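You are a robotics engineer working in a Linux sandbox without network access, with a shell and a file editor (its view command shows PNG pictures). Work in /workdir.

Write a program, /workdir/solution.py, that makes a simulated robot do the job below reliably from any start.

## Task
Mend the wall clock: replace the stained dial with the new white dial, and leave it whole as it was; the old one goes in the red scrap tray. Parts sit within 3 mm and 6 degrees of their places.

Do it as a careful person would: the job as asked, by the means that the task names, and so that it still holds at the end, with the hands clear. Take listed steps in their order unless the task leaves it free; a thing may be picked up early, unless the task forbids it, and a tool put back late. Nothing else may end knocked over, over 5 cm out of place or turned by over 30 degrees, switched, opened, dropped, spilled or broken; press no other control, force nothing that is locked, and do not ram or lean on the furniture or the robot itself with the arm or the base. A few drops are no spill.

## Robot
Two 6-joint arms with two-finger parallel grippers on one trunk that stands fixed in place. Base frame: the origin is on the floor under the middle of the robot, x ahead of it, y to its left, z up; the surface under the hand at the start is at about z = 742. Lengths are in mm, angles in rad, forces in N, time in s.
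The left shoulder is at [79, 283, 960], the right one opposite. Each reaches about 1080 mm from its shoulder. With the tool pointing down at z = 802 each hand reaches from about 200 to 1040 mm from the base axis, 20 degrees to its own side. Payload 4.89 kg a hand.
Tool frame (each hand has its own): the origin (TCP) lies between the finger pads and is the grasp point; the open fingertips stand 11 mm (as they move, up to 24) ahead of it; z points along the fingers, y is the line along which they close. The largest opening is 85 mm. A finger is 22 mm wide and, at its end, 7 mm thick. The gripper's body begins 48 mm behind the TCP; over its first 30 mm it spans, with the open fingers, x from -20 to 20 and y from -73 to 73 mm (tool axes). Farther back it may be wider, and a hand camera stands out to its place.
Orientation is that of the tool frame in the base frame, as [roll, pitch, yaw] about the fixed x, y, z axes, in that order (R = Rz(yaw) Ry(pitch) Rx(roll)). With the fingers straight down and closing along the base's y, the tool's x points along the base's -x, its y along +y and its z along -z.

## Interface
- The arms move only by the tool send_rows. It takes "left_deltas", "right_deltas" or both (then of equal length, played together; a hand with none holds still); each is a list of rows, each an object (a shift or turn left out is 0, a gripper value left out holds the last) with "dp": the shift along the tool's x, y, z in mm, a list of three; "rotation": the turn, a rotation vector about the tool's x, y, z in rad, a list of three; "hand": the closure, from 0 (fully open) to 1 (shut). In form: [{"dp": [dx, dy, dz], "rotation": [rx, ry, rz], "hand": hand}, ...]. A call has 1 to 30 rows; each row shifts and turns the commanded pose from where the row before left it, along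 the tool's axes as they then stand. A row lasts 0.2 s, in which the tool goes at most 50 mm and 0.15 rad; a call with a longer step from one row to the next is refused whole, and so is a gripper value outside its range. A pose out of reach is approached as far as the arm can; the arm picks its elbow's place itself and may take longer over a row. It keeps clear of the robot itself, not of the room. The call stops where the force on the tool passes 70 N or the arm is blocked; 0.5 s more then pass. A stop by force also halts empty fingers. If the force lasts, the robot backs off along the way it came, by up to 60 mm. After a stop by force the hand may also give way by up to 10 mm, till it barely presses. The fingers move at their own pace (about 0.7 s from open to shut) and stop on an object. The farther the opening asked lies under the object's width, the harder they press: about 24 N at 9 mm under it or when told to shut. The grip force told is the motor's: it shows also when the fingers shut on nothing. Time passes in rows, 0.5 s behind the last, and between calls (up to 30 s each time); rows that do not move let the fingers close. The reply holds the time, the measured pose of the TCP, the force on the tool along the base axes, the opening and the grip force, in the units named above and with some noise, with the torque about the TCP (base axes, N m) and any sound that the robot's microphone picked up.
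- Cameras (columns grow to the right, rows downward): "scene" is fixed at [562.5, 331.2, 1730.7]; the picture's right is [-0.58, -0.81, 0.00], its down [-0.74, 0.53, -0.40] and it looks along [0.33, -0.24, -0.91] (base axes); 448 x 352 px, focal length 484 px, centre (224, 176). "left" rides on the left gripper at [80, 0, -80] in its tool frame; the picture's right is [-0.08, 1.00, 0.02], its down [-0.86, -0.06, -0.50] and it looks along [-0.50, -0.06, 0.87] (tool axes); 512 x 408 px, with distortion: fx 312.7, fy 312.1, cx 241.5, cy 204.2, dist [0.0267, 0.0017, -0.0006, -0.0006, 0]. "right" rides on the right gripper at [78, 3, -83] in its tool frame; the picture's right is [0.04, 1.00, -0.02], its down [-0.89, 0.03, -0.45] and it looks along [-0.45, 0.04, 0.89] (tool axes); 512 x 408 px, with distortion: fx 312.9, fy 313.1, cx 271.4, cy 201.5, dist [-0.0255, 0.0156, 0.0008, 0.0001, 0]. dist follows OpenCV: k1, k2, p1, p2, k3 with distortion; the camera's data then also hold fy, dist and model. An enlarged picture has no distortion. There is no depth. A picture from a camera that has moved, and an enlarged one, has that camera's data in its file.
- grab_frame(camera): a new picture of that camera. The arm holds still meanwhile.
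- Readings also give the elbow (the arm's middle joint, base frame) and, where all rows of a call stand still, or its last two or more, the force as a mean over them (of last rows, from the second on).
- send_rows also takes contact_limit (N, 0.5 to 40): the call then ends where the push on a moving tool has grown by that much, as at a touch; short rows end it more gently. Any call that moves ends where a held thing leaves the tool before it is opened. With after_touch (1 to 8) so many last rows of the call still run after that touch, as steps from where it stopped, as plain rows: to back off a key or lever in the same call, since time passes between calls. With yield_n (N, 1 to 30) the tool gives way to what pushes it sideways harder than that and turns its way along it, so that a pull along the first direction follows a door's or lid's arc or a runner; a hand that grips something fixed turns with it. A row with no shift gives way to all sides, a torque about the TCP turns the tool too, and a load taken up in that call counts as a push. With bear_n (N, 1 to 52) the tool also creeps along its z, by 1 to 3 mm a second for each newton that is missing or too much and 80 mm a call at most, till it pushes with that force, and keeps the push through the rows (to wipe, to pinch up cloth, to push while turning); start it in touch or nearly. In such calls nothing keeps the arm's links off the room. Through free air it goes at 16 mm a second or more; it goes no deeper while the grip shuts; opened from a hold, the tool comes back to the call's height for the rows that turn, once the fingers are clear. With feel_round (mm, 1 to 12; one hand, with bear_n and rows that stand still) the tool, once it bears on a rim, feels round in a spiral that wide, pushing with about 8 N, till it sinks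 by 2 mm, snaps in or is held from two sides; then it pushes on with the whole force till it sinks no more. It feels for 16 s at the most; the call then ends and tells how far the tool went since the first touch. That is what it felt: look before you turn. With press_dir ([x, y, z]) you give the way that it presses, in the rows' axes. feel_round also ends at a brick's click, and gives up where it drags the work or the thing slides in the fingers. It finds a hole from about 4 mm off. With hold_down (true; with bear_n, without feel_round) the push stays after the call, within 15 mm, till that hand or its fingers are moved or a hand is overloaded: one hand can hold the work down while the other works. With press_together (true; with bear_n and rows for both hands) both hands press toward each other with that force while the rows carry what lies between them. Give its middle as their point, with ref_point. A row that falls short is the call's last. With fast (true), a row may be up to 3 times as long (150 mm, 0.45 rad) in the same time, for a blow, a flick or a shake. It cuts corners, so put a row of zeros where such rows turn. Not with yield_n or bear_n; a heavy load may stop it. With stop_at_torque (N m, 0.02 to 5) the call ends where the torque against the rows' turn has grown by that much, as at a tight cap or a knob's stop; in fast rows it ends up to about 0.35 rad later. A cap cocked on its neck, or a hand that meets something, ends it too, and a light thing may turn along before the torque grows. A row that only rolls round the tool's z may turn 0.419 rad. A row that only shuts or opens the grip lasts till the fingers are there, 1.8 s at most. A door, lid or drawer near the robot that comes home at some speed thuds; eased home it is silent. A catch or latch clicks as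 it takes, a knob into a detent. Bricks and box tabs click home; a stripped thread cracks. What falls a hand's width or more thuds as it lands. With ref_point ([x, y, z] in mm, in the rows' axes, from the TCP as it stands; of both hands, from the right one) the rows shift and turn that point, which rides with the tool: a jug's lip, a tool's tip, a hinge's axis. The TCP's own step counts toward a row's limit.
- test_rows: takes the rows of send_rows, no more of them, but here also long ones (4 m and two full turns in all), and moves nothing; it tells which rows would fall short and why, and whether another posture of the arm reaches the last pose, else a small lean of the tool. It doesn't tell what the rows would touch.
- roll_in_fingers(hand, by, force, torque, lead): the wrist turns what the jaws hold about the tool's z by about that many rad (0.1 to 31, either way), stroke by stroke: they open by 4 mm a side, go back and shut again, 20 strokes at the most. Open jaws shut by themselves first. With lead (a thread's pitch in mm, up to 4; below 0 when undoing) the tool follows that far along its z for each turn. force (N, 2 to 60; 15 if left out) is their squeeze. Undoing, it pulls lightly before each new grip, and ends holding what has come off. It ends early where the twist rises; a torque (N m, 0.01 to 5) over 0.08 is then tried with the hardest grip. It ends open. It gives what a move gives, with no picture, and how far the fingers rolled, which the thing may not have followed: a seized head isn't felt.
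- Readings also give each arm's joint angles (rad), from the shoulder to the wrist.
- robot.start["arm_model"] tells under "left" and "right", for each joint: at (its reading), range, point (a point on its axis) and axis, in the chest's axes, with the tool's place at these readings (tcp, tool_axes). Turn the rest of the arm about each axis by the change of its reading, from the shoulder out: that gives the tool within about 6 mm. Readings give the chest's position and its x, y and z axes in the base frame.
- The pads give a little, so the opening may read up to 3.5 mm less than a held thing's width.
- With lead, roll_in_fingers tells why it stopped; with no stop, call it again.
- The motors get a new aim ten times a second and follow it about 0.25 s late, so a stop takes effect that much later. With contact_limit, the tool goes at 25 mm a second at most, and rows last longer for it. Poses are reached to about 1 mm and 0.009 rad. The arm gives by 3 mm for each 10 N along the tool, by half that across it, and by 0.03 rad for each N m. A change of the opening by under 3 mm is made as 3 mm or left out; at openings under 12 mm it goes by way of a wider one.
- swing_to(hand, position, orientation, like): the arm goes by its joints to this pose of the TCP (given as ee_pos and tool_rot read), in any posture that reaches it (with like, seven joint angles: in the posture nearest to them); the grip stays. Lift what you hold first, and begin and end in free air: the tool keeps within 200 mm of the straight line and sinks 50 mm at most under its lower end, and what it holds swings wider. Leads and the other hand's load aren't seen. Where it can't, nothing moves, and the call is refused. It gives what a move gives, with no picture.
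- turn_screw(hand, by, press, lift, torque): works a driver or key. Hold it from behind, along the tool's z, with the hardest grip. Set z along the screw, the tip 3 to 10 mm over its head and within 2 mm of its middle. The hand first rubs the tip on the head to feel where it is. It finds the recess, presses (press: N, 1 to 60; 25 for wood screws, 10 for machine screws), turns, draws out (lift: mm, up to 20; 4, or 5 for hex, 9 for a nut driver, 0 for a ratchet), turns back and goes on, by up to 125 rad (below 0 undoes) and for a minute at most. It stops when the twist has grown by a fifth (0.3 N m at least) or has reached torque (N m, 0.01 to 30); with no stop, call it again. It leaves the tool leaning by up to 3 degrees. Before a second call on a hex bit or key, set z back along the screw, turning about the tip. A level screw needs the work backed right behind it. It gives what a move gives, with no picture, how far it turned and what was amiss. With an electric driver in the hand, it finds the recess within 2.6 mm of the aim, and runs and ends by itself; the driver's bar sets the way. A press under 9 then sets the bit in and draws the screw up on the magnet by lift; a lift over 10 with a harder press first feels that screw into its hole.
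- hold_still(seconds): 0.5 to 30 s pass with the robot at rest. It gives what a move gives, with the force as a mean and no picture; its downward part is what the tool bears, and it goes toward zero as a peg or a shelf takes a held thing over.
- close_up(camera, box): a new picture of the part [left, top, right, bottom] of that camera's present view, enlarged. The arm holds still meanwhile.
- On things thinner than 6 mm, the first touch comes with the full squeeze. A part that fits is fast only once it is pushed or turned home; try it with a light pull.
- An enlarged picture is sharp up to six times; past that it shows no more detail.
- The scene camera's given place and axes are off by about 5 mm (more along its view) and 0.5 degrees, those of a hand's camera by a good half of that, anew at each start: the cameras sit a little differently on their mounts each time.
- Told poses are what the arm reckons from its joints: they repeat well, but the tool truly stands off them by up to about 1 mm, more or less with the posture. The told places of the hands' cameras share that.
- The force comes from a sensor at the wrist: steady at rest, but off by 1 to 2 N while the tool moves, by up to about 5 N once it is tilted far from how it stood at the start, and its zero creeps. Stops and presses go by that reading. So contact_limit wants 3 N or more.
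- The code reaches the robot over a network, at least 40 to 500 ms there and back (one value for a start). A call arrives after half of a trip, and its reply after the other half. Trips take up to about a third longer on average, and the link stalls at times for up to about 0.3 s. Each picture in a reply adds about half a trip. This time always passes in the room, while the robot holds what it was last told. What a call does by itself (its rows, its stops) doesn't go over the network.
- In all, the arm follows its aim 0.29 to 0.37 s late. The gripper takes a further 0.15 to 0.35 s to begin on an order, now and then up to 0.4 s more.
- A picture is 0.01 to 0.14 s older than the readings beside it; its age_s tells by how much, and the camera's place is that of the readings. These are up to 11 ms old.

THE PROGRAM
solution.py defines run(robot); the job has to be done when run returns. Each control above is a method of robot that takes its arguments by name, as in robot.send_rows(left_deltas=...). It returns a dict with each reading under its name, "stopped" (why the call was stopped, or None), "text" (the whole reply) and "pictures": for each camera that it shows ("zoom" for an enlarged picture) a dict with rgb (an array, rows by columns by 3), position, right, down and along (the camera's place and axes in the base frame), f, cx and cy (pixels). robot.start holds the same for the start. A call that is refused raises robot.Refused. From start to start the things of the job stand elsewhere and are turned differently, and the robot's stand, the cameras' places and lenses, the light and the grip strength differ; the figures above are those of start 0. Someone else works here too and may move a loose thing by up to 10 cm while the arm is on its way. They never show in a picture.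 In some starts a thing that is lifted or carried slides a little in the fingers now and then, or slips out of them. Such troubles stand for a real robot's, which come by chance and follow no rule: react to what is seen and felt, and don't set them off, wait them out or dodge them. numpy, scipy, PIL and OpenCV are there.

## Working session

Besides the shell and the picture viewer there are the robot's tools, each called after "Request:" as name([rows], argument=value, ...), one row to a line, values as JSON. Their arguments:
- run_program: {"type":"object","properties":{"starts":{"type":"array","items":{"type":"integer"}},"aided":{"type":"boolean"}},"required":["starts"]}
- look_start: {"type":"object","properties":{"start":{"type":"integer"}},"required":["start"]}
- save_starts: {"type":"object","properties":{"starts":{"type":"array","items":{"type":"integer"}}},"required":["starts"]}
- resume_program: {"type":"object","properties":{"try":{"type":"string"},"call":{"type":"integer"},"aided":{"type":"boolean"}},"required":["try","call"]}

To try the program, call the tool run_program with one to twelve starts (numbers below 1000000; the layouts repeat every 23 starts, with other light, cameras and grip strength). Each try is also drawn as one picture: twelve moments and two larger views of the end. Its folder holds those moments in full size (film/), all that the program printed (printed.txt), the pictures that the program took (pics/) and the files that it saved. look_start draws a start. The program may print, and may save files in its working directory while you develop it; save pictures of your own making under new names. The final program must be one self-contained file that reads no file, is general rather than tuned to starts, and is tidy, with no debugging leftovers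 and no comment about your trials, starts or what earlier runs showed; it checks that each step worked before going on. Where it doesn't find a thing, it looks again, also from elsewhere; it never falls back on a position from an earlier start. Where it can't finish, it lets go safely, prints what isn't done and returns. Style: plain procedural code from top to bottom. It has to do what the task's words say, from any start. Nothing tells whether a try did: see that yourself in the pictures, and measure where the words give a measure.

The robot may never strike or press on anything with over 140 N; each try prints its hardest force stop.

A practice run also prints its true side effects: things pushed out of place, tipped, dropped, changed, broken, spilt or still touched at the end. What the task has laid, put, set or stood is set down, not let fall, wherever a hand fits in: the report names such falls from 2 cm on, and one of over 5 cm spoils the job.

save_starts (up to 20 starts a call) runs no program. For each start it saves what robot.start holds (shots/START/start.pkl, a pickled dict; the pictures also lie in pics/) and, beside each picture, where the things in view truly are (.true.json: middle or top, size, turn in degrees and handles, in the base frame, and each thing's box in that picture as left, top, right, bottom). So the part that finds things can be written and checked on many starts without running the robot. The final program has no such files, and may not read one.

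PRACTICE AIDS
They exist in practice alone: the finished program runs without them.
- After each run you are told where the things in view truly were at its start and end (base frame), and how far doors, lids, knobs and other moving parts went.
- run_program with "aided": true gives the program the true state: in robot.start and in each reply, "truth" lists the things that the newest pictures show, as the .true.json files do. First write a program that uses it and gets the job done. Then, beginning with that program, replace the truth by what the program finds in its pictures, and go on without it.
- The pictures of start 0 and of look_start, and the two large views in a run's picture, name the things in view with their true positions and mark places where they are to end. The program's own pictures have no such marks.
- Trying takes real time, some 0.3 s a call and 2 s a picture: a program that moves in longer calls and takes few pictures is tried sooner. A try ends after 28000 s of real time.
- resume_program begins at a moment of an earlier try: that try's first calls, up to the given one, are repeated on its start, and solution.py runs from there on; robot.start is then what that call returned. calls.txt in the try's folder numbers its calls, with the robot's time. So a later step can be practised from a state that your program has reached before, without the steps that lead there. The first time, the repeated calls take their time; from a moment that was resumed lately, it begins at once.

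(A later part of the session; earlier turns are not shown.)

```bash
cd /workdir && wc -l src/* dev/* tools/* && cat build.sh && cat src/10_base.py src/20_shapes.py
```

```text
    86 src/10_base.py
   116 src/20_shapes.py
   255 src/30_vision.py
   124 src/40_map.py
   174 src/50_motion.py
   286 src/60_find.py
   467 src/70_task.py
    19 dev/cam0.py
    27 dev/e1.py
    70 dev/e2.py
    31 dev/e3.py
    34 dev/e4.py
    20 dev/g1.py
    38 dev/g2.py
    44 dev/g3.py
    17 dev/g4.py
    63 dev/geo.py
    81 dev/hooks.py
    46 dev/lib0.py
    15 dev/mkresume.py
    52 dev/off.py
    14 dev/t1.py
    37 dev/t2.py
    15 dev/t3.py
     2 tools/f.sh
    14 tools/mont.py
    17 tools/rect.py
     7 tools/sub.py
     8 tools/tile.py
     8 tools/tr.py
  2187 total
#!/bin/sh
cd /workdir
if [ "$1" = final ]; then cat src/*.py > solution.py; else cat src/*.py dev/hooks.py $1 > solution.py; fi
python3 -m pyflakes solution.py 2>/dev/null | head; python3 -c "compile(open('/workdir/solution.py').read(),'s','exec')"
"""Mend the wall clock: take it apart, scrap the stained dial, fit the white one, rebuild it at 3:00.

Every part is found by matching a model of its edges to the pictures: where it lies, again while it
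is held, and once more after it is let go. Poses are 4 x 4 matrices; lengths are mm, angles rad.
"""
from types import SimpleNamespace

import cv2
import numpy as np
from scipy import ndimage
from scipy.spatial.transform import Rotation

UP = np.array([0.0, 0.0, 1.0])
HANDS = ("left", "right")
BENCH_ABOUT = 742.0


class Setback(Exception):
    """A step did not work."""


# ---------------------------------------------------------------- poses

def heading(angle):
    return np.stack([np.cos(angle), np.sin(angle), np.zeros_like(angle, float)], -1)


def wrap(angle):
    return (angle + np.pi) % (2 * np.pi) - np.pi


def unit(vectors):
    return vectors / np.maximum(np.linalg.norm(vectors, axis=-1, keepdims=True), 1e-9)


def frame(position=(0, 0, 0), turn=(0, 0, 0)):
    """Pose(s) from position(s) and rotation vector(s)."""
    position, turn = np.broadcast_arrays(np.asarray(position, float), np.asarray(turn, float))
    pose = np.zeros(position.shape[:-1] + (4, 4))
    pose[..., :3, :3] = Rotation.from_rotvec(turn.reshape(-1, 3).copy()).as_matrix().reshape(turn.shape + (3,))
    pose[..., :3, 3] = position
    pose[..., 3, 3] = 1
    return pose


def level(position, yaw=0.0):
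    return frame(position, np.multiply.outer(yaw, UP))


def inverse(pose):
    return np.linalg.inv(pose)


def apply(pose, points):
    return points @ np.swapaxes(pose[..., :3, :3], -1, -2) + pose[..., None, :3, 3]


def raised(pose, height):
    return frame(np.multiply.outer(height, UP)) @ pose


def place_of(pose):
    return pose[..., :3, 3].copy()


def yaw_of(pose):
    return np.arctan2(pose[..., 1, 0], pose[..., 0, 0])


def tilt_of(pose):
    return np.arccos(np.clip(pose[..., 2, 2], -1, 1))


def turn_of(pose):
    return Rotation.from_matrix(pose[..., :3, :3]).as_rotvec()


def apart(a, b):
    """Level distance between poses."""
    return np.linalg.norm(a[..., :2, 3] - b[..., :2, 3], axis=-1)


def grid(*axes):
    return np.stack(np.meshgrid(*axes, indexing="ij"), -1).reshape(-1, len(axes)).astype(float)


# ---------------------------------------------------------------- shapes
# In units of a clock 200 across, which the measured scale turns into mm. A part's origin is the
# middle of its underside; its x points to 12 o'clock or along its pointer.
# An edge row is (point, tangent, printed); a tube is (inner radius, outer radius, bottom, top).

def circle(radius, z, count, printed=0, middle=(0, 0), span=np.pi):
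    angles = (np.arange(count) + 0.5) / count * 2 * span - span
    return np.c_[radius * heading(angles) + [*middle, z], heading(angles + np.pi / 2), np.full(count, printed)]


def line(start, end, count, printed=0):
    start, end = np.array(start, float), np.array(end, float)
    points = start + np.outer((np.arange(count) + 1) / (count + 1), end - start)
    return np.c_[points, np.tile([*unit(end - start), printed], (count, 1))]


def mirrored(edges):
    return np.vstack([edges, edges * [1, -1, 1, 1, -1, 1, 1]])


def make_shape(edges, tubes=(), walls=()):
    """Walls (radius, bottom, top) are cylinders whose outlines count as edges."""
    return SimpleNamespace(edges=np.vstack(edges), tubes=np.array(tubes, float).reshape(-1, 4),
                           walls=np.array(walls, float).reshape(-1, 3))


def hand_shape(*corners):
    pointer = [mirrored(line((*a, 2.2), (*b, 2.2), int((b[0] - a[0]) / 2) + 3)) for a, b in zip(corners, corners[1:])]
    hub = [circle(radius, z, count) for radius, count in ((9, 44), (4.3, 22)) for z in (0, 10)]
    return make_shape(hub + pointer, [(4.3, 9, 0, 10)], [(9, 0, 10)])


DIAL = make_shape([circle(55.15, 3, 120, printed=1), circle(4.7, 3, 16), circle(64.3, 16, 40)]
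                  + [line(50.5 * way + 3 * UP, 54.5 * way + 3 * UP, 3, printed=1)
                     for way in heading(np.arange(12) * np.pi / 6)],
                  [(4.7, 61, 0, 3), (59.5, 63, 3, 9), (62, 64.3, 9, 16)])
# The two pins that take the dial's tab, and the hanging loop: they mark 12 o'clock on the case.
NOON_MARKS = np.vstack([mirrored(circle(1.5, 39, 6, middle=(70.4, 7.8))), circle(15.8, 11.6, 24, middle=(112.4, 0), span=2.2),
                        circle(11.8, 11.6, 20, middle=(112.4, 0), span=2.2)])
SHAPES = {
    "case": make_shape([circle(75.3, 32, 100), circle(75.5, 26, 100), circle(91, 26, 60),
                        circle(2.5, 63, 20), circle(4, 61.5, 24), circle(4, 32, 16), NOON_MARKS],
                       [(0, 98, 0, 14), (0, 91, 14, 26), (0, 75.3, 26, 32), (0, 4, 32, 61.5)], [(4, 34, 61.5)]),
    "bezel": make_shape([circle(85, 29, 100), circle(60.85, 31, 100), circle(60.85, 22.7, 80), circle(86.7, 0, 80)],
                        [(60.85, 75, 29, 31), (60.85, 85, 22.7, 29), (77, 85.4, 10, 22.7), (77, 86.1, 0, 10)]),
    "stained dial": DIAL,
    "white dial": DIAL,
    "hour hand": hand_shape((10, 2.15), (19.8, 1.65), (24.5, 6.25), (36.2, 0.5)),
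    "minute hand": hand_shape((10, 2.2), (28.8, 1.65), (36.1, 4.1), (54.1, 0.5)),
    "cap": make_shape([circle(8, 11, 44), circle(4, 15, 26), circle(8, 0, 44), circle(4.3, 0, 22)],
                      [(0, 8, 0, 11), (0, 6, 11, 13), (0, 4, 13, 15)], [(8, 0, 11)]),
}
# The outline of the wide-open fingers, in mm in the tool frame.
FINGERS = make_shape([mirrored(line(a, b, 10)) for a, b in (
    ((11, 42.7, 7.5), (11, 49.2, 7.5)), ((11, 49.2, 6), (11, 49.2, -2)),
    ((6, 42.7, 10.9), (-6, 42.7, 10.9)), ((-11, 42.7, 5), (-11, 42.7, -20)))])
# Where each part sits on the case, with the hands at 3:00.
SEATS = {"stained dial": level(32 * UP), "white dial": level(32 * UP), "hour hand": level(35 * UP, -np.pi / 2),
         "minute hand": level(45 * UP), "cap": level(55.7 * UP), "bezel": level(26 * UP)}
# The room that a thing takes, as upright rings (x, inner radius, outer radius, height), the main one first.
DIAL_BULK = [(0, 60, 65, 16), (0, 0, 62, 3), (69, 0, 6, 3)]
BULK = {"case": [(0, 0, 100, 16), (0, 0, 91, 26), (0, 0, 75, 32), (70, 0, 8, 39), (112, 0, 16, 14), (0, 0, 4, 63)],
        "bezel": [(0, 61, 87, 31)], "stained dial": DIAL_BULK, "white dial": DIAL_BULK, "cap": [(0, 0, 8, 15)],
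        "hour hand": [(0, 0, 9, 10), (16, 0, 5, 2.2), (28, 0, 7, 2.2)],
        "minute hand": [(0, 0, 9, 10), (16, 0, 4, 2.2), (27, 0, 4, 2.2), (38, 0, 5, 2.2), (50, 0, 4, 2.2)]}
DIALS = ("stained dial", "white dial")
POINTERS = ("hour hand", "minute hand")
SMALL = POINTERS + ("cap",)
CLICKING = ("cap", "bezel")
TRAY_RIM, TRAY_FLOOR, TRAY_WALL = 25.0, 4.0, 3.0


def outline(shape, eye):
    """The edges of a shape that can be seen from a point in its own frame."""
    edges = [shape.edges]
    for radius, bottom, top in shape.walls:
        spread = np.arccos(min(1.0, radius / max(np.hypot(*eye[:2]), 1e-6)))
        if np.hypot(*eye[:2]) > 0.25 * abs(eye[2]):
            for side in radius * heading(np.arctan2(eye[1], eye[0]) + np.array([spread, -spread])):
                edges.append(line(side + bottom * UP, side + top * UP, int((top - bottom) / 2)))
    edges = np.vstack(edges)
    return edges[~shaded(shape.tubes + [0.25, -0.25, 0.25, -0.25], edges[:, :3], eye)]


def shaded(tubes, points, eye):
    """Which points have one of the tubes between them and the eye."""
    ray = eye - points
    rise = np.where(np.abs(ray[:, 2:]) < 1e-6, 1e-6, ray[:, 2:])
    low, high = np.sort(np.clip([(tubes[:, k] - points[:, 2:]) / rise for k in (2, 3)], 0, 1), axis=0)
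    a, b, c = ((u[:, :2] * v[:, :2]).sum(1)[:, None] for u, v in ((ray, ray), (ray, points), (points, points)))
    first, nearest, last = (a * t * t + 2 * b * t + c for t in (low, np.clip(-b / (a + 1e-9), low, high), high))
    return ((high > low) & (nearest < tubes[:, 1] ** 2) & (np.maximum(first, last) > tubes[:, 0] ** 2)).any(1)


def clock_shape(w, seen=None):
    """The case with all that is on it; with `seen`, only that part's edges, in its own frame."""
    edges, tubes, walls = [], [], []
    for name in ["case"] + w.stack:
        shape, pose = SHAPES[name], inverse(w.pose[seen or "case"]) @ w.pose[name]
        pose[:3, 3] /= w.scale
        tubes.append(shape.tubes + [0, 0, pose[2, 3], pose[2, 3]])
        if seen in (None, name):
            edges.append(np.c_[apply(pose, shape.edges[:, :3]), shape.edges[:, 3:6] @ pose[:3, :3].T, shape.edges[:, 6]])
            walls.append(shape.walls + [0, pose[2, 3], pose[2, 3]])
    return make_shape(edges, np.vstack(tubes), np.vstack(walls))


def seat_of(w, name):
    return w.pose["case"] @ level(place_of(SEATS[name]) * w.scale, yaw_of(SEATS[name]))


def tip_length(gap):
    """How far the fingertips stand ahead of the TCP at this opening."""
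    return np.sqrt(57.15 ** 2 - (gap / 2 - 5.7) ** 2) - 33.2
```

```bash
cd /workdir && cat src/30_vision.py src/40_map.py
```

```text
# ---------------------------------------------------------------- pictures

def tool_pose(w, hand):
    return frame(w.now[hand + "_ee_pos"], Rotation.from_euler("xyz", w.now[hand + "_tool_rot"]).as_rotvec())


def pixels(view, points):
    """Picture coordinates of points given in the camera's frame."""
    depth = np.maximum(points[..., 2], 1.0)
    x, y = points[..., 0] / depth, points[..., 1] / depth
    if view.dist is not None:
        k1, k2, p1, p2, k3 = (float(k) for k in view.dist)
        r2 = np.minimum(x * x + y * y, 2.0)
        k = 1 + r2 * (k1 + r2 * (k2 + r2 * k3))
        x, y = x * k + 2 * p1 * x * y + p2 * (r2 + 2 * x * x), y * k + 2 * p2 * x * y + p1 * (r2 + 2 * y * y)
    return np.stack([view.cx - 0.5 + view.fx * x, view.cy - 0.5 + view.fy * y], -1)


def sample(image, at):
    at = np.clip(at, -1e4, 1e4).astype(np.float32)
    return cv2.remap(image, at[..., 0], at[..., 1], cv2.INTER_LINEAR)


def make_view(w, camera, picture):
    """A picture with its camera's corrected pose and a mask of what the fingers leave clear."""
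    told = frame(picture["position"])
    told[:3, :3] = np.column_stack([picture["right"], picture["down"], picture["along"]])
    rgb = np.asarray(picture["rgb"], np.float32)
    view = SimpleNamespace(rgb=rgb, told=told, pose=told @ w.tweak[camera], dist=picture.get("dist"), fields={},
                           fx=picture["f"], fy=picture.get("fy", picture["f"]), cx=picture["cx"], cy=picture["cy"],
                           clear=np.pad(np.ones(np.subtract(rgb.shape[:2], 6), np.float32), 3))
    if camera in HANDS:
        view.tool = told @ inverse(w.mount.setdefault(camera, inverse(tool_pose(w, camera)) @ told))
        half, tip = w.now[camera + "_finger_gap"] / 2, tip_length(w.now[camera + "_finger_gap"])
        blocks = (grid((-11, 11.5), (half - 0.5, half + 7.5), (tip - 1.5, tip - 40)),
                  np.vstack([grid((-8, 9), (half + 6, half + 13), (tip - 5,)),
                             grid((-10, 11), (half + 6, half + 16), (tip - 45,))]),
                  np.vstack([grid((-19, 19), (half + 4, half + 32), (tip - 42,)), grid((-19, 19), (8, 70), (-62,))]))
        for block in blocks:
            for side in (1, -1):
                corners = pixels(view, apply(inverse(view.pose) @ view.tool, block * [1, side, 1]))
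                cv2.fillConvexPoly(view.clear, cv2.convexHull(np.round(corners).astype(np.int32)), 0)
    return view


def listen(w, reply):
    w.heard += " ".join(row for row in reply["text"].splitlines() if row.startswith("heard"))
    return reply


def look(w, camera):
    w.last_view[camera] = make_view(w, camera, listen(w, w.robot.grab_frame(camera=camera))["pictures"][camera])
    return w.last_view[camera]


def look_closely(w, camera, points):
    """An enlarged picture of these points; the camera has not moved since its last plain picture."""
    view = w.last_view[camera]
    size = np.array(view.rgb.shape[1::-1])
    at = np.clip(pixels(view, apply(inverse(view.pose), points)), 0, size)
    half = size / 2 * np.clip(((np.ptp(at, axis=0) + 30) / size).max(), 0.2, 0.95)
    middle = np.clip((at.min(0) + at.max(0)) / 2, half, size - half)
    reply = w.robot.close_up(camera=camera, box=[int(v) for v in (*(middle - half), *(middle + half))])
    return make_view(w, camera, listen(w, reply)["pictures"]["zoom"])


def to_camera(w, view, pose):
    return inverse(view.pose) @ pose @ np.diag([w.scale, w.scale, w.scale, 1])


def with_mask(view, clear):
    return SimpleNamespace(**{**vars(view), "clear": clear})


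def behind(w, view, name):
    """The view less what a part in front hides."""
    rows, columns = view.clear.shape
    at = grid(np.arange(2, rows, 4), np.arange(2, columns, 4))
    far = 600 * np.c_[(at[:, 1] - view.cx) / view.fx, (at[:, 0] - view.cy) / view.fy, np.ones(len(at))]
    back = inverse(to_camera(w, view, w.pose[name]))
    hidden = shaded(SHAPES[name].tubes + [-2, 2, -1, 1], apply(back, far), place_of(back))
    hidden = cv2.resize(hidden.reshape(-1, len(range(2, columns, 4))).astype(np.float32), (columns, rows))
    return with_mask(view, view.clear * (hidden < 0.1))


def flatten(view, points):
    """The colours at a 2-D array of points, and which of them are in clear view."""
    at = pixels(view, apply(inverse(view.pose), points))
    return sample(view.rgb, at), sample(view.clear, at) > 0.99


# ---------------------------------------------------------------- matching shapes to pictures

def edge_field(view, blur):
    """The edge direction (as a doubled angle) at each pixel, of length 1 where the edge is distinct."""
    blur = 2 ** (round(2 * np.log2(max(blur, 0.7))) / 2)
    if blur not in view.fields:
        smooth = cv2.GaussianBlur(view.rgb, (0, 0), max(0.6, 0.5 * blur))
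        gy, gx = np.gradient(smooth, axis=(0, 1))
        tensor = np.dstack([(gx * gx - gy * gy).sum(2), (2 * gx * gy).sum(2), (gx * gx + gy * gy).sum(2)])
        tensor = cv2.GaussianBlur(tensor, (0, 0), 0.8 * blur)
        view.fields[blur] = tensor[..., :2] / (tensor[..., 2:] + np.float32(6 / max(1, blur) ** 1.5))
    return view.fields[blur]


def agreement(view, shape, poses, blur, share=0.35):
    """How well (up to 1) the picture's edges run along the shape's, for poses in the camera's frame.

    Less than `share` of the outline in view lowers the mark."""
    marks = np.zeros(len(poses))
    field = edge_field(view, blur) * view.clear[..., None]
    eyes = -np.einsum("kij,ki->kj", poses[:, :3, :3], poses[:, :3, 3]) / (poses[:, :3, 0] ** 2).sum(1)[:, None]
    _, group = np.unique(np.round(unit(eyes) * 5) @ [1, 16, 256], return_inverse=True)
    for members in np.split(np.argsort(group, kind="stable"), np.cumsum(np.bincount(group))[:-1]):
        edges = outline(shape, eyes[members[0]]).astype(np.float32)
        edges = edges[::1 + (len(edges) // 100 if len(poses) > 50 else 0)]
        for chunk in np.array_split(members, 1 + len(members) // 2000):
            pose = poses[chunk].astype(np.float32)
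            points, tangents = apply(pose, edges[:, :3]), edges[:, 3:6] @ np.swapaxes(pose[:, :3, :3], 1, 2)
            at = pixels(view, points)
            dx, dy = (tangents[..., k] * points[..., 2] - points[..., k] * tangents[..., 2] for k in (0, 1))
            found = sample(field, at)
            along = (found[..., 0] * (dy * dy - dx * dx) - found[..., 1] * 2 * dx * dy) / (dx * dx + dy * dy + 1e-9)
            marks[chunk] = along.sum(1) / np.maximum(sample(view.clear, at).sum(1), share * len(edges))
    return marks


def nearest_edges(view, shape, pose, reach):
    """For the shape's visible points: the points, the picture's edges beside them, and their normals."""
    edges = outline(shape, place_of(inverse(pose)))
    at = pixels(view, apply(pose, edges[:, :3]))
    along = unit(pixels(view, apply(pose, edges[:, :3] + 0.01 * edges[:, 3:6])) - at)
    across = along[:, ::-1] * [1, -1]
    steps = np.arange(-round(2 * reach) - 4, round(2 * reach) + 5) / 2
    smooth = cv2.GaussianBlur(view.rgb, (0, 0), 0.7)
    profile = sum(sample(smooth, (at + k * along)[:, None] + steps[:, None] * across[:, None]) for k in (-1.5, 0, 1.5)) / 3
    grey = profile.sum(2)
    strength = np.where(edges[:, 6:] > 0, grey[:, 6:] + grey[:, :-6] - 2 * grey[:, 3:-3],
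                        np.linalg.norm(profile[:, 4:-2] - profile[:, 2:-4], axis=2))
    before, here, after, steps = strength[:, :-2], strength[:, 1:-1], strength[:, 2:], steps[4:-4]
    merit = ((here > before) & (here >= after) & (here > 2.5)) * np.sqrt(np.abs(here)) * np.exp(-1.5 * (steps / reach) ** 2)
    best = np.arange(len(edges)), merit.argmax(1)
    offset = steps[best[1]] + 0.25 * (before - after)[best] / np.minimum((before + after - 2 * here)[best], -1e-6)
    found = at + offset[:, None] * across
    good = (merit[best] > 0) & (sample(view.clear, np.stack([at, found])).min(0) > 0.99)
    return edges[good, :3], found[good], across[good]


def fit(sights, poses_at, spread, reach=1.5):
    """Least squares: the numbers x, each within about `spread` of 0, that lay shapes on the pictures' edges.

    sights are pairs (view, shape); poses_at(x) gives each shape's pose in its camera's frame."""
    spread = np.asarray(spread, float)
    x = np.zeros(len(spread))
    for shrink in (1, 0.8, 0.6, 0.4, 0.3, 0.2):
        poses = poses_at(x * spread)
        reaches = [1.5 + shrink * reach * view.fx / np.linalg.norm(place_of(pose)) for (view, _), pose in zip(sights, poses)]
        pairs = [nearest_edges(*sight, pose, r) for sight, pose, r in zip(sights, poses, reaches)]
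        tolerance = np.concatenate([np.full(len(pair[0]), r / 2.5) for pair, r in zip(pairs, reaches)])

        def misses(values):
            return np.concatenate([((pixels(view, apply(pose, points)) - found) * across).sum(1) for
                                   (view, _), pose, (points, found, across) in zip(sights, poses_at(values * spread), pairs)])

        miss = misses(x)
        slope = np.stack([(misses(x + 1e-3 * e) - miss) / 1e-3 for e in np.eye(len(x))], 1)
        step = np.zeros(len(x))
        for _ in range(8):
            weight = 1 / (1 + ((miss + slope @ step) / tolerance) ** 2) ** 2
            step = -np.linalg.solve(slope.T @ (slope * weight[:, None]) + np.eye(len(x)), slope.T @ (weight * miss) + x)
        x += step
    return x * spread


def refine(w, views, shape, pose, spread, pivot=None):
    """The nearby pose that fits best; `spread` holds shifts and turns along and about the pivot's axes."""
    pivot = pose if pivot is None else pivot

    def moved(x):
        return pivot @ frame(x[:3], x[3:]) @ inverse(pivot) @ pose

    return moved(fit([(view, shape) for view in views], lambda x: [to_camera(w, view, moved(x)) for view in views], spread))


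def mark_of(w, view, shape, pose):
    seen = to_camera(w, view, pose)
    return agreement(view, shape, seen[None], 0.3 * view.fx / np.linalg.norm(place_of(seen)))[0]


def search(w, view, shape, seeds, spacing, spread, pivot=None, tries=4):
    """The best-fitting pose and its mark, starting from seed poses that lie about `spacing` apart."""
    seen = to_camera(w, view, seeds)
    blur = spacing * view.fx / np.median(np.linalg.norm(place_of(seen), axis=1))
    marks = agreement(view, shape, seen, 0.6 * blur)
    jitter = np.random.default_rng(0).normal(size=(4, 300, 6)) * spread
    jitter[:, 0] = 0
    results = []
    for _ in range(tries):
        pose = seeds[marks.argmax()]
        alike = np.linalg.norm(seeds[:, :3, :3] - pose[:3, :3], axis=(1, 2)) < 0.5
        marks[alike & (np.linalg.norm(place_of(seeds) - place_of(pose), axis=1) < 3 * spacing)] = -1
        for shrink, moves in zip((0.7, 0.5, 0.3, 0.15), jitter):
            about = pose if pivot is None else pivot
            near = about @ frame(shrink * moves[:, :3], shrink * moves[:, 3:]) @ inverse(about) @ pose
            pose = near[agreement(view, shape, to_camera(w, view, near), 0.7 * shrink * blur).argmax()]
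        pose = refine(w, [view], shape, pose, spread, pivot)
        results.append((pose, mark_of(w, view, shape, pose)))
        if marks.max() < 0:
            break
    return max(results, key=lambda result: result[1])


def scatter(pose, reach, spacing, turns=(0,), heights=(0,)):
    """Copies of a pose, shifted over a level disc and turned about the upright."""
    steps = np.arange(-(reach // spacing), reach // spacing + 1) * spacing
    moves = grid(steps, steps, heights, turns)
    moves = moves[np.hypot(moves[:, 0], moves[:, 1]) <= reach]
    return level(place_of(pose) + moves[:, :3], moves[:, 3]) @ frame(-place_of(pose)) @ pose


def read_noon(w, view, pose):
    """A dial's pose turned so that its x points to the printed 12, and how well the numerals match."""
    face = np.zeros((440, 440), np.uint8)
    for hour in range(1, 13):
        (width, _), _ = cv2.getTextSize(str(hour), cv2.FONT_HERSHEY_TRIPLEX, 2.1, 4)
        x, y = 220 + 166 * np.sin(hour * np.pi / 6), 220 - 166 * np.cos(hour * np.pi / 6)
        cv2.putText(face, str(hour), (int(x - width / 2 + 2), int(y + 22)), cv2.FONT_HERSHEY_TRIPLEX, 2.1, 255, 4)
    ring = np.arange(30, 51, 0.5)[:, None, None] * heading(np.radians(np.arange(360)))
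    drawn = sample(face.astype(np.float32), 220 - 4 * ring[..., 1::-1])
    colours, clear = flatten(view, apply(pose, (ring + 3 * UP) * w.scale))
    ink, clear = -np.log(colours.sum(2) + 10), clear.astype(np.float32)
    ink, drawn = ((cv2.GaussianBlur(image * mask, (0, 0), 1.5) / (cv2.GaussianBlur(mask, (0, 0), 1.5) + 1e-6)
                   - cv2.GaussianBlur(image * mask, (0, 0), 6) / (cv2.GaussianBlur(mask, (0, 0), 6) + 1e-6)) * mask
                  for image, mask in ((ink, clear), (drawn, np.ones_like(clear))))
    turned = [np.roll(drawn, degrees, 1) * clear for degrees in range(360)]
    match = np.array([(ink * each).sum() / (np.linalg.norm(ink) * np.linalg.norm(each) + 1e-6) for each in turned])
    return pose @ level((0, 0, 0), np.radians(match.argmax())), match.max()


def finger_sight(view):
    return with_mask(view, np.ones_like(view.clear)), FINGERS


def align_to_fingers(w, hand, views):
    """Correct where a hand's camera sits from where its pictures show the open fingers."""
    shifts = frame(grid(*[np.arange(-9, 9.1, 0.75)] * 3))
    sights = [finger_sight(view) for view in views]
    rough = shifts[sum(agreement(*sight, inverse(w.mount[hand] @ shifts), 1.0) for sight in sights).argmax()]
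    x = fit(sights, lambda x: [inverse(view.told @ rough @ frame(x[:3], x[3:])) @ view.tool for view in views],
            [3, 3, 3, 0.01, 0.01, 0.01], reach=1.0)
    w.tweak[hand] = rough @ frame(x[:3], x[3:])
    for view in views:
        view.pose = view.told @ w.tweak[hand]


# ---------------------------------------------------------------- a map of the bench

CELL = 4.0
MAP_CORNER = np.array([340.0, -700.0])
MAP_CELLS = MAP_CORNER + CELL * np.moveaxis(np.indices((230, 420)), 0, -1)


def map_plane(z):
    return np.dstack([MAP_CELLS, np.full(MAP_CELLS.shape[:2], z)])


def map_value(layer, points):
    index = np.clip(np.round((points[..., :2] - MAP_CORNER) / CELL).astype(int), 0, np.subtract(layer.shape[:2], 1))
    return layer[index[..., 0], index[..., 1]]


def disc(radius):
    count = int(radius / CELL)
    return np.hypot(*np.mgrid[-count:count + 1, -count:count + 1]) <= radius / CELL


def off_colour(w, view, bench):
    """How each cell differs from the bench's colour (two hues and brightness; 1 is much), and which are in view."""
    colours, seen = flatten(view, map_plane(w.bench))
    red, green, blue = np.moveaxis(np.log(cv2.GaussianBlur(colours, (0, 0), 0.6) + 8), 2, 0)
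    tone = np.dstack([(red - green) / 0.10, (blue - green) / 0.18, (red + green) / 0.7])
    x, y = np.moveaxis(MAP_CELLS - place_of(w.pose["case"])[:2], 2, 0) / 400
    near = seen & bench & (np.hypot(x, y) > 0.3) & (np.abs(x + 0.1) < 0.35) & (np.abs(y) < 1)
    if near.sum() < 500:
        return tone * 0, seen & False
    tone -= np.median(tone[near], axis=0)
    terms = np.dstack([x * 0 + 1, x, y, x * y, y * y])
    shading = 0
    for _ in range(5):
        plain = seen & bench & (np.abs(tone - shading).max(2) < 0.7)
        shading = terms @ np.linalg.solve(terms[plain].T @ terms[plain] + 50 * np.eye(5), terms[plain].T @ tone[plain])
    return tone - shading, seen


def strongest_border(tones, middles, inward, extent):
    """Of lines through `middles` with normals `inward`, the one where the bench's colour ends most clearly."""
    points = middles[:, None] + extent[:, None] * np.cross(UP, inward)[:, None]
    inside, outside = points + 8 * inward[:, None], points - 8 * inward[:, None]
    total = 0
    for tone, seen in tones:
        weight = map_value(seen, inside) * map_value(seen, outside) * map_value(np.exp(-(tone ** 2).sum(2) / 4), inside)
        change = np.clip(map_value(tone, outside) - map_value(tone, inside), -2, 2)
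        total = total + np.linalg.norm((weight[..., None] * change).sum(1), axis=1)
    best = total.argmax()
    return inward[best], inward[best] @ middles[best]


def inside_border(border, points):
    return points[..., :2] @ border[0][:2] - border[1]


def map_bench(w, views):
    """Find the bench's front edge, its end at the wall, and what else stands on it."""
    clock = place_of(w.pose["case"])
    tones = [off_colour(w, view, np.abs(MAP_CELLS[..., 0] - clock[0]) < 170) for view in views]
    lines = grid(np.arange(115, 440, 3), np.radians(np.arange(-24, 24.1, 0.75)))
    w.front = strongest_border(tones, clock - lines[:, :1] * heading(lines[:, 1]), heading(lines[:, 1]), np.arange(-480, 420, 12))
    left, distances = np.cross(UP, w.front[0]), np.arange(300, 850, 3)[:, None]
    w.wall = strongest_border(tones, clock + distances * left, np.tile(-left, (len(distances), 1)),
                              np.arange(10 - inside_border(w.front, clock), 330, 6))
    bench = np.minimum(inside_border(w.front, MAP_CELLS), inside_border(w.wall, MAP_CELLS)) > 8
    votes = np.zeros(bench.shape)
    for view in views:
        tone, seen = off_colour(w, view, bench)
        other = ndimage.binary_closing((np.abs(tone).max(2) > 1) & seen & bench, disc(6))
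        votes += seen * np.where(ndimage.binary_fill_holes(other), 1.0, -0.9)
    w.clutter = np.zeros(bench.shape)
    other = (votes > 0) & ~ndimage.binary_dilation(ndimage.binary_fill_holes(terrain(w) > w.bench), disc(14))
    w.clutter = np.maximum(50.0 * ndimage.binary_opening(other, disc(16)), 280.0 * ndimage.binary_opening(other, disc(56)))


def bulk_of(w, name, poses):
    """A part's rings at these poses: the middles of their bases, their outer radii and their heights."""
    x, _, radii, heights = np.array(BULK[name], float).T * w.scale
    return apply(poses, np.outer(x, [1, 0, 0])), radii, heights


def terrain(w, without=()):
    """The height of whatever stands on each cell, but for the named things."""
    heights = w.bench + w.clutter
    for name, pose in w.pose.items():
        if name in without:
            continue
        if name == "tray":
            outside = (np.abs(apply(inverse(pose), map_plane(0))[..., :2]) - w.tray_size / 2).max(2)
            heights = np.maximum(heights, (outside < 3) * (w.bench + np.where(outside > -7, TRAY_RIM, TRAY_FLOOR)))
            continue
        for (_, inner, _, _), middle, outer, height in zip(BULK[name], *bulk_of(w, name, pose)):
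            distance = np.linalg.norm(MAP_CELLS - middle[:2], axis=2)
            top = middle[2] + max(0, height * pose[2, 2]) + outer * np.sin(tilt_of(pose))
            heights = np.maximum(heights, (distance > inner * w.scale - 2) * (distance < outer + 2) * top)
    return heights


def parking_places(w, name, turns, count=60):
    """Free places on the bench to set a part down, with a cost for each."""
    room = CELL * ndimage.distance_transform_edt(~ndimage.binary_fill_holes(terrain(w, [name]) > w.bench))
    spots = grid(MAP_CELLS[::3, 0, 0], MAP_CELLS[0, ::3, 1], [w.bench], yaw_of(w.pose[name]) + np.array(turns))
    poses = level(spots[:, :3], spots[:, 3])
    middles, radii, _ = bulk_of(w, name, poses)
    gap = (map_value(room, middles) - radii).min(1)
    front, wall = inside_border(w.front, spots), inside_border(w.wall, spots)
    reach = np.min([np.linalg.norm(spots[:, :2] - w.shoulder[hand][:2], axis=1)
                    for hand in (HANDS if name in DIALS else [w.main])], axis=0)
    costs = (apart(poses, w.pose["case"]) / 200 + np.maximum(0, (55 if name in SMALL else 30) - gap) / 15
             + np.maximum(0, 95 - front) / 20 + np.maximum(0, reach - 860) / 30 + np.maximum(0, 240 - wall) / 60)
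    costs[(gap < 6) | (front < 45) | (wall < radii[0] + 40)] = np.inf
    for spot in w.bad_spots:
        costs[apart(poses, spot) < 40] = np.inf
    chosen = []
    while len(chosen) < count and np.isfinite(costs.min()):
        best = costs.argmin()
        chosen.append((poses[best], costs[best]))
        costs[(apart(poses, poses[best]) < 30) & (spots[:, 3] == spots[best, 3])] = np.inf
    if not chosen:
        raise Setback(f"there is no room on the bench for the {name}")
    return tuple(map(np.array, zip(*chosen)))
```

```bash
cd /workdir && cat src/50_motion.py
```

```text
# ---------------------------------------------------------------- moving the arms

TOOL_LENGTH, WRIST_LINK, WRIST_OFFSET = 242.0, 100.0, 134.0
LONGEST_SPAN, WIDEST_ROLL = 806.0, 2.95
SIDE = {"left": 1, "right": -1}
OTHER = {"left": "right", "right": "left"}
FINGERS_DOWN = frame(turn=(np.pi, 0, 0))


def posture(w, hand, tools):
    """For tool poses: how far the arm stretches, the last joint's angle, and where the forearm ends."""
    x, z = tools[..., :3, 0], tools[..., :3, 2]
    wrist = place_of(tools) - TOOL_LENGTH * z - w.shoulder[hand]
    offset = SIDE[hand] * WRIST_OFFSET
    pan = np.arctan2(wrist[..., 1], wrist[..., 0]) + np.arcsin(np.clip(offset / np.hypot(wrist[..., 0], wrist[..., 1]), -1, 1))
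    across = heading(pan + np.pi / 2)
    link = unit(np.cross(z, across))
    forearm_end = wrist - WRIST_LINK * link + offset * across
    roll = np.arctan2((np.cross(x, link) * z).sum(-1), -(link * x).sum(-1))
    return np.linalg.norm(forearm_end, axis=-1), roll, forearm_end + w.shoulder[hand]


def gripper_points(gap):
    """Points on the outside of the fingers, the gripper's body and its camera, in the tool frame."""
    half, tip = gap / 2, tip_length(gap)
    points = np.vstack([grid((-11, 0, 11), (half, half + 7), (tip,)), grid((-8, 8), (half + 13,), (tip - 5,)),
                        grid((-19, 19), (half + 4, half + 30), (tip - 44,)), grid((-20, 20), (0, 30, 60 + gap / 7), (-50,)),
                        grid((-42, 42), (-30, 30), (-80,)), grid((62, 84, 106), (-24, 0, 24), (-68,))])
    return np.vstack([points, points * [1, -1, 1]])


def gripper_boxes(gap):
    """Boxes (low corner, high corner) that enclose the gripper, its camera and the wrist, in the tool frame."""
    half, tip = gap / 2, tip_length(gap)
    sizes = ((11, half + 7, tip - 5, tip), (11, half + 14, tip - 43, tip - 5), (19, half + 30, -44, tip - 43),
             (20, 60 + gap / 7, -78, -44), (42, 42, -190, -78), (58, 58, -300, -190))
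    return np.array([((-x, -y, back), (x, y, front)) for x, y, back, front in sizes] + [((40, -24, -120), (106, 24, -68))])


def room_between(tools, gap, others):
    """The least distance between the two grippers, by pose of the one and by pose of the other, which is shut."""
    points = np.vstack([grid(*np.linspace(low, high, 3).T) for low, high in gripper_boxes(0)])
    boxes, rooms = gripper_boxes(gap), []
    for tool in tools:
        near = apply(inverse(tool) @ others, points)[:, :, None]
        rooms.append(np.linalg.norm(near - np.clip(near, boxes[:, 0], boxes[:, 1]), axis=3).min((1, 2)))
    return np.array(rooms)


def strain(w, hand, tools, gap=None, heights=None):
    """A cost for each tool pose: infinite where it is out of reach, too near the wall or into the terrain."""
    span, roll, forearm_end = posture(w, hand, tools)
    room = np.minimum(inside_border(w.wall, forearm_end) - 80, inside_border(w.wall, place_of(tools)) - 125)
    costs = np.maximum(0, span - 775) / 25 + np.abs(roll) / 8 + np.maximum(0, np.abs(roll) - 2.5) * 4 + np.maximum(0, 30 - room) / 20
    good = (span < LONGEST_SPAN) & (span > 330) & (np.abs(roll) < WIDEST_ROLL) & (room > 0)
    if heights is not None:
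        points = apply(tools[good], gripper_points(gap))
        good[good] = (points[..., 2] > map_value(heights, points) - 1).all(-1)
    return np.where(good, costs, np.inf)


def send(w, hand, rows, **limits):
    w.now = w.robot.send_rows(**{hand + "_deltas": rows}, **limits)
    listen(w, w.now)
    if w.now["stopped"]:
        w.aim[hand] = tool_pose(w, hand)
    return w.now["stopped"]


def follow(w, hand, poses, step, gap=None, **limits):
    """Take the tool through poses at `step` mm a row. Returns why it stopped short, if it did."""
    poses = np.array([w.aim[hand], *poses])
    legs = inverse(poses[:-1]) @ poses[1:]
    shifts, turns = place_of(legs), turn_of(legs)
    lengths = np.r_[0, np.cumsum(np.maximum(np.linalg.norm(shifts, axis=1) / step, np.linalg.norm(turns, axis=1) / 0.12) + 1e-9)]
    progress = np.interp(np.linspace(0, lengths[-1], int(np.ceil(lengths[-1])) + 1), lengths, np.arange(len(poses)))
    leg = np.minimum(progress.astype(int), len(legs) - 1)
    path = poses[leg] @ frame((progress - leg)[:, None] * shifts[leg], (progress - leg)[:, None] * turns[leg])
    rows = [{"dp": place_of(row).tolist(), "rotation": turn_of(row).tolist()} for row in inverse(path[:-1]) @ path[1:]]
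    if gap is not None:
        rows[0]["hand"] = 1 - gap / 85
        rows += [{}] * (5 - len(rows))
    for first in range(0, len(rows), 29):
        if send(w, hand, rows[first:first + 29] + [{}], **limits):
            return w.now["stopped"]
    w.aim[hand] = poses[-1]
    if np.linalg.norm(place_of(poses[-1]) - w.now[hand + "_ee_pos"]) > 15 + np.linalg.norm(w.now[hand + "_force"]):
        w.aim[hand] = tool_pose(w, hand)
        return "the arm fell short"
    return None


def move(w, hand, poses, step, gap=None, **limits):
    stopped = follow(w, hand, poses, step, gap, **limits)
    if stopped:
        raise Setback(stopped)


def settle(w, hand, goal):
    """Take out what the arm misses its aim by."""
    for _ in range(3):
        miss = inverse(goal) @ tool_pose(w, hand)
        if apart(goal, tool_pose(w, hand)) < 0.6 and np.linalg.norm(place_of(miss)) < 1 and np.linalg.norm(turn_of(miss)) < 0.008:
            return
        w.aim[hand] = goal @ frame(0.7 * place_of(miss), 0.6 * turn_of(miss))
        move(w, hand, [goal], 2)


def set_gap(w, hand, gap):
    send(w, hand, [{"hand": 1 - gap / 85}, {}])
    return w.now[hand + "_finger_gap"]


def route(w, hand, goal, gap):
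    """Poses from here to the goal that keep the tool and its load over the terrain and the arm within its range."""
    start = w.aim[hand]
    progress = np.linspace(0, 1, 60)[:, None]
    swing = wrap(yaw_of(goal) - yaw_of(start))
    ways = []
    for turn in (swing, swing - np.copysign(2 * np.pi, swing)):
        lean = turn_of(inverse(level((0, 0, 0), turn) @ start) @ goal)
        way = frame(turn=progress * turn * UP) @ start @ frame(turn=progress * lean)
        way[:, :3, 3] = place_of(start) + progress * (place_of(goal) - place_of(start))
        ways.append(way)
    way = min(ways, key=lambda poses: np.abs(np.diff(posture(w, hand, poses)[1])).sum())
    points = gripper_points(gap)
    if w.held and hand == w.holder:
        middles, radii, _ = bulk_of(w, w.held, np.eye(4))
        spokes = np.vstack([share * heading(np.arange(0, 6.28, 0.15)) for share in np.linspace(0.1, 1, 7)])
        points = np.vstack([points] + [apply(inverse(w.grip), middle + radius * spokes) for middle, radius in zip(middles, radii)])
    heights = np.maximum(ndimage.maximum_filter(terrain(w, [w.held]), footprint=disc(14)), w.bench + 25)
    for _ in range(4):
        swept = apply(way, points)
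        needed = way[:, 2, 3] + np.maximum(0, (map_value(heights, swept) + 14 - swept[..., 2]).max(1))
        distance = apart(way, start) + 60 * np.abs(np.unwrap(yaw_of(way)) - yaw_of(start))
        way[:, 2, 3] = (needed - 0.7 * np.maximum(0, np.abs(distance[:, None] - distance) - 15)).max(1)
        excess = np.maximum(0, posture(w, hand, way)[0] - LONGEST_SPAN)
        way[:, :2, 3] -= excess[:, None] * unit(way[:, :2, 3] - w.shoulder[hand][:2])
    return [*way, goal]


def rest_pose(w, hand):
    return level((430, 270 * SIDE[hand], BENCH_ABOUT + 320), np.pi) @ FINGERS_DOWN


def rest(w, hand):
    if apart(w.aim[hand], rest_pose(w, hand)) > 5:
        way = route(w, hand, rest_pose(w, hand), w.now[hand + "_finger_gap"])
        move(w, hand, way, 45)


def travel(w, hand, goal, gap=None):
    """Go to a pose in free air, with the other arm out of the way."""
    rest(w, OTHER[hand])
    way = route(w, hand, goal, max(gap or 0, w.now[hand + "_finger_gap"]))
    if way[0][2, 3] > w.aim[hand][2, 3] + 8:
        move(w, hand, way[:1], 15)
    move(w, hand, way, 24 if w.held else 40, gap)


def go_and_see(w, hand, point, distance, yaw=None, lean=0.0, wide=True):
    """Take a hand's camera to where it sees a point from this far, and look."""
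    choices = grid(np.radians(np.arange(0, 360, 15)), (-0.6, -0.4, -0.2, 0, 0.2, 0.4), (distance, distance + 40, distance + 90))
    tools = level(point, choices[:, 0]) @ FINGERS_DOWN @ frame(turn=np.outer(choices[:, 1], [0, 1, 0]))
    tools = tools @ frame(-place_of(w.mount[hand]) - np.outer(choices[:, 2], unit(np.array([-0.4, 0, 1]))))
    wanted = yaw_of(w.aim[hand]) if yaw is None else yaw
    costs = (strain(w, hand, tools, 85, terrain(w) + 25) + np.abs(wrap(choices[:, 0] - wanted)) * (0.3 if yaw is None else 2)
             + 2 * np.abs(choices[:, 1] - lean) + (choices[:, 2] - distance) / 50)
    if not np.isfinite(costs.min()):
        raise Setback(f"the {hand} camera cannot get to see {np.round(point)}")
    travel(w, hand, tools[costs.argmin()], 85)
    return look(w, hand)
```

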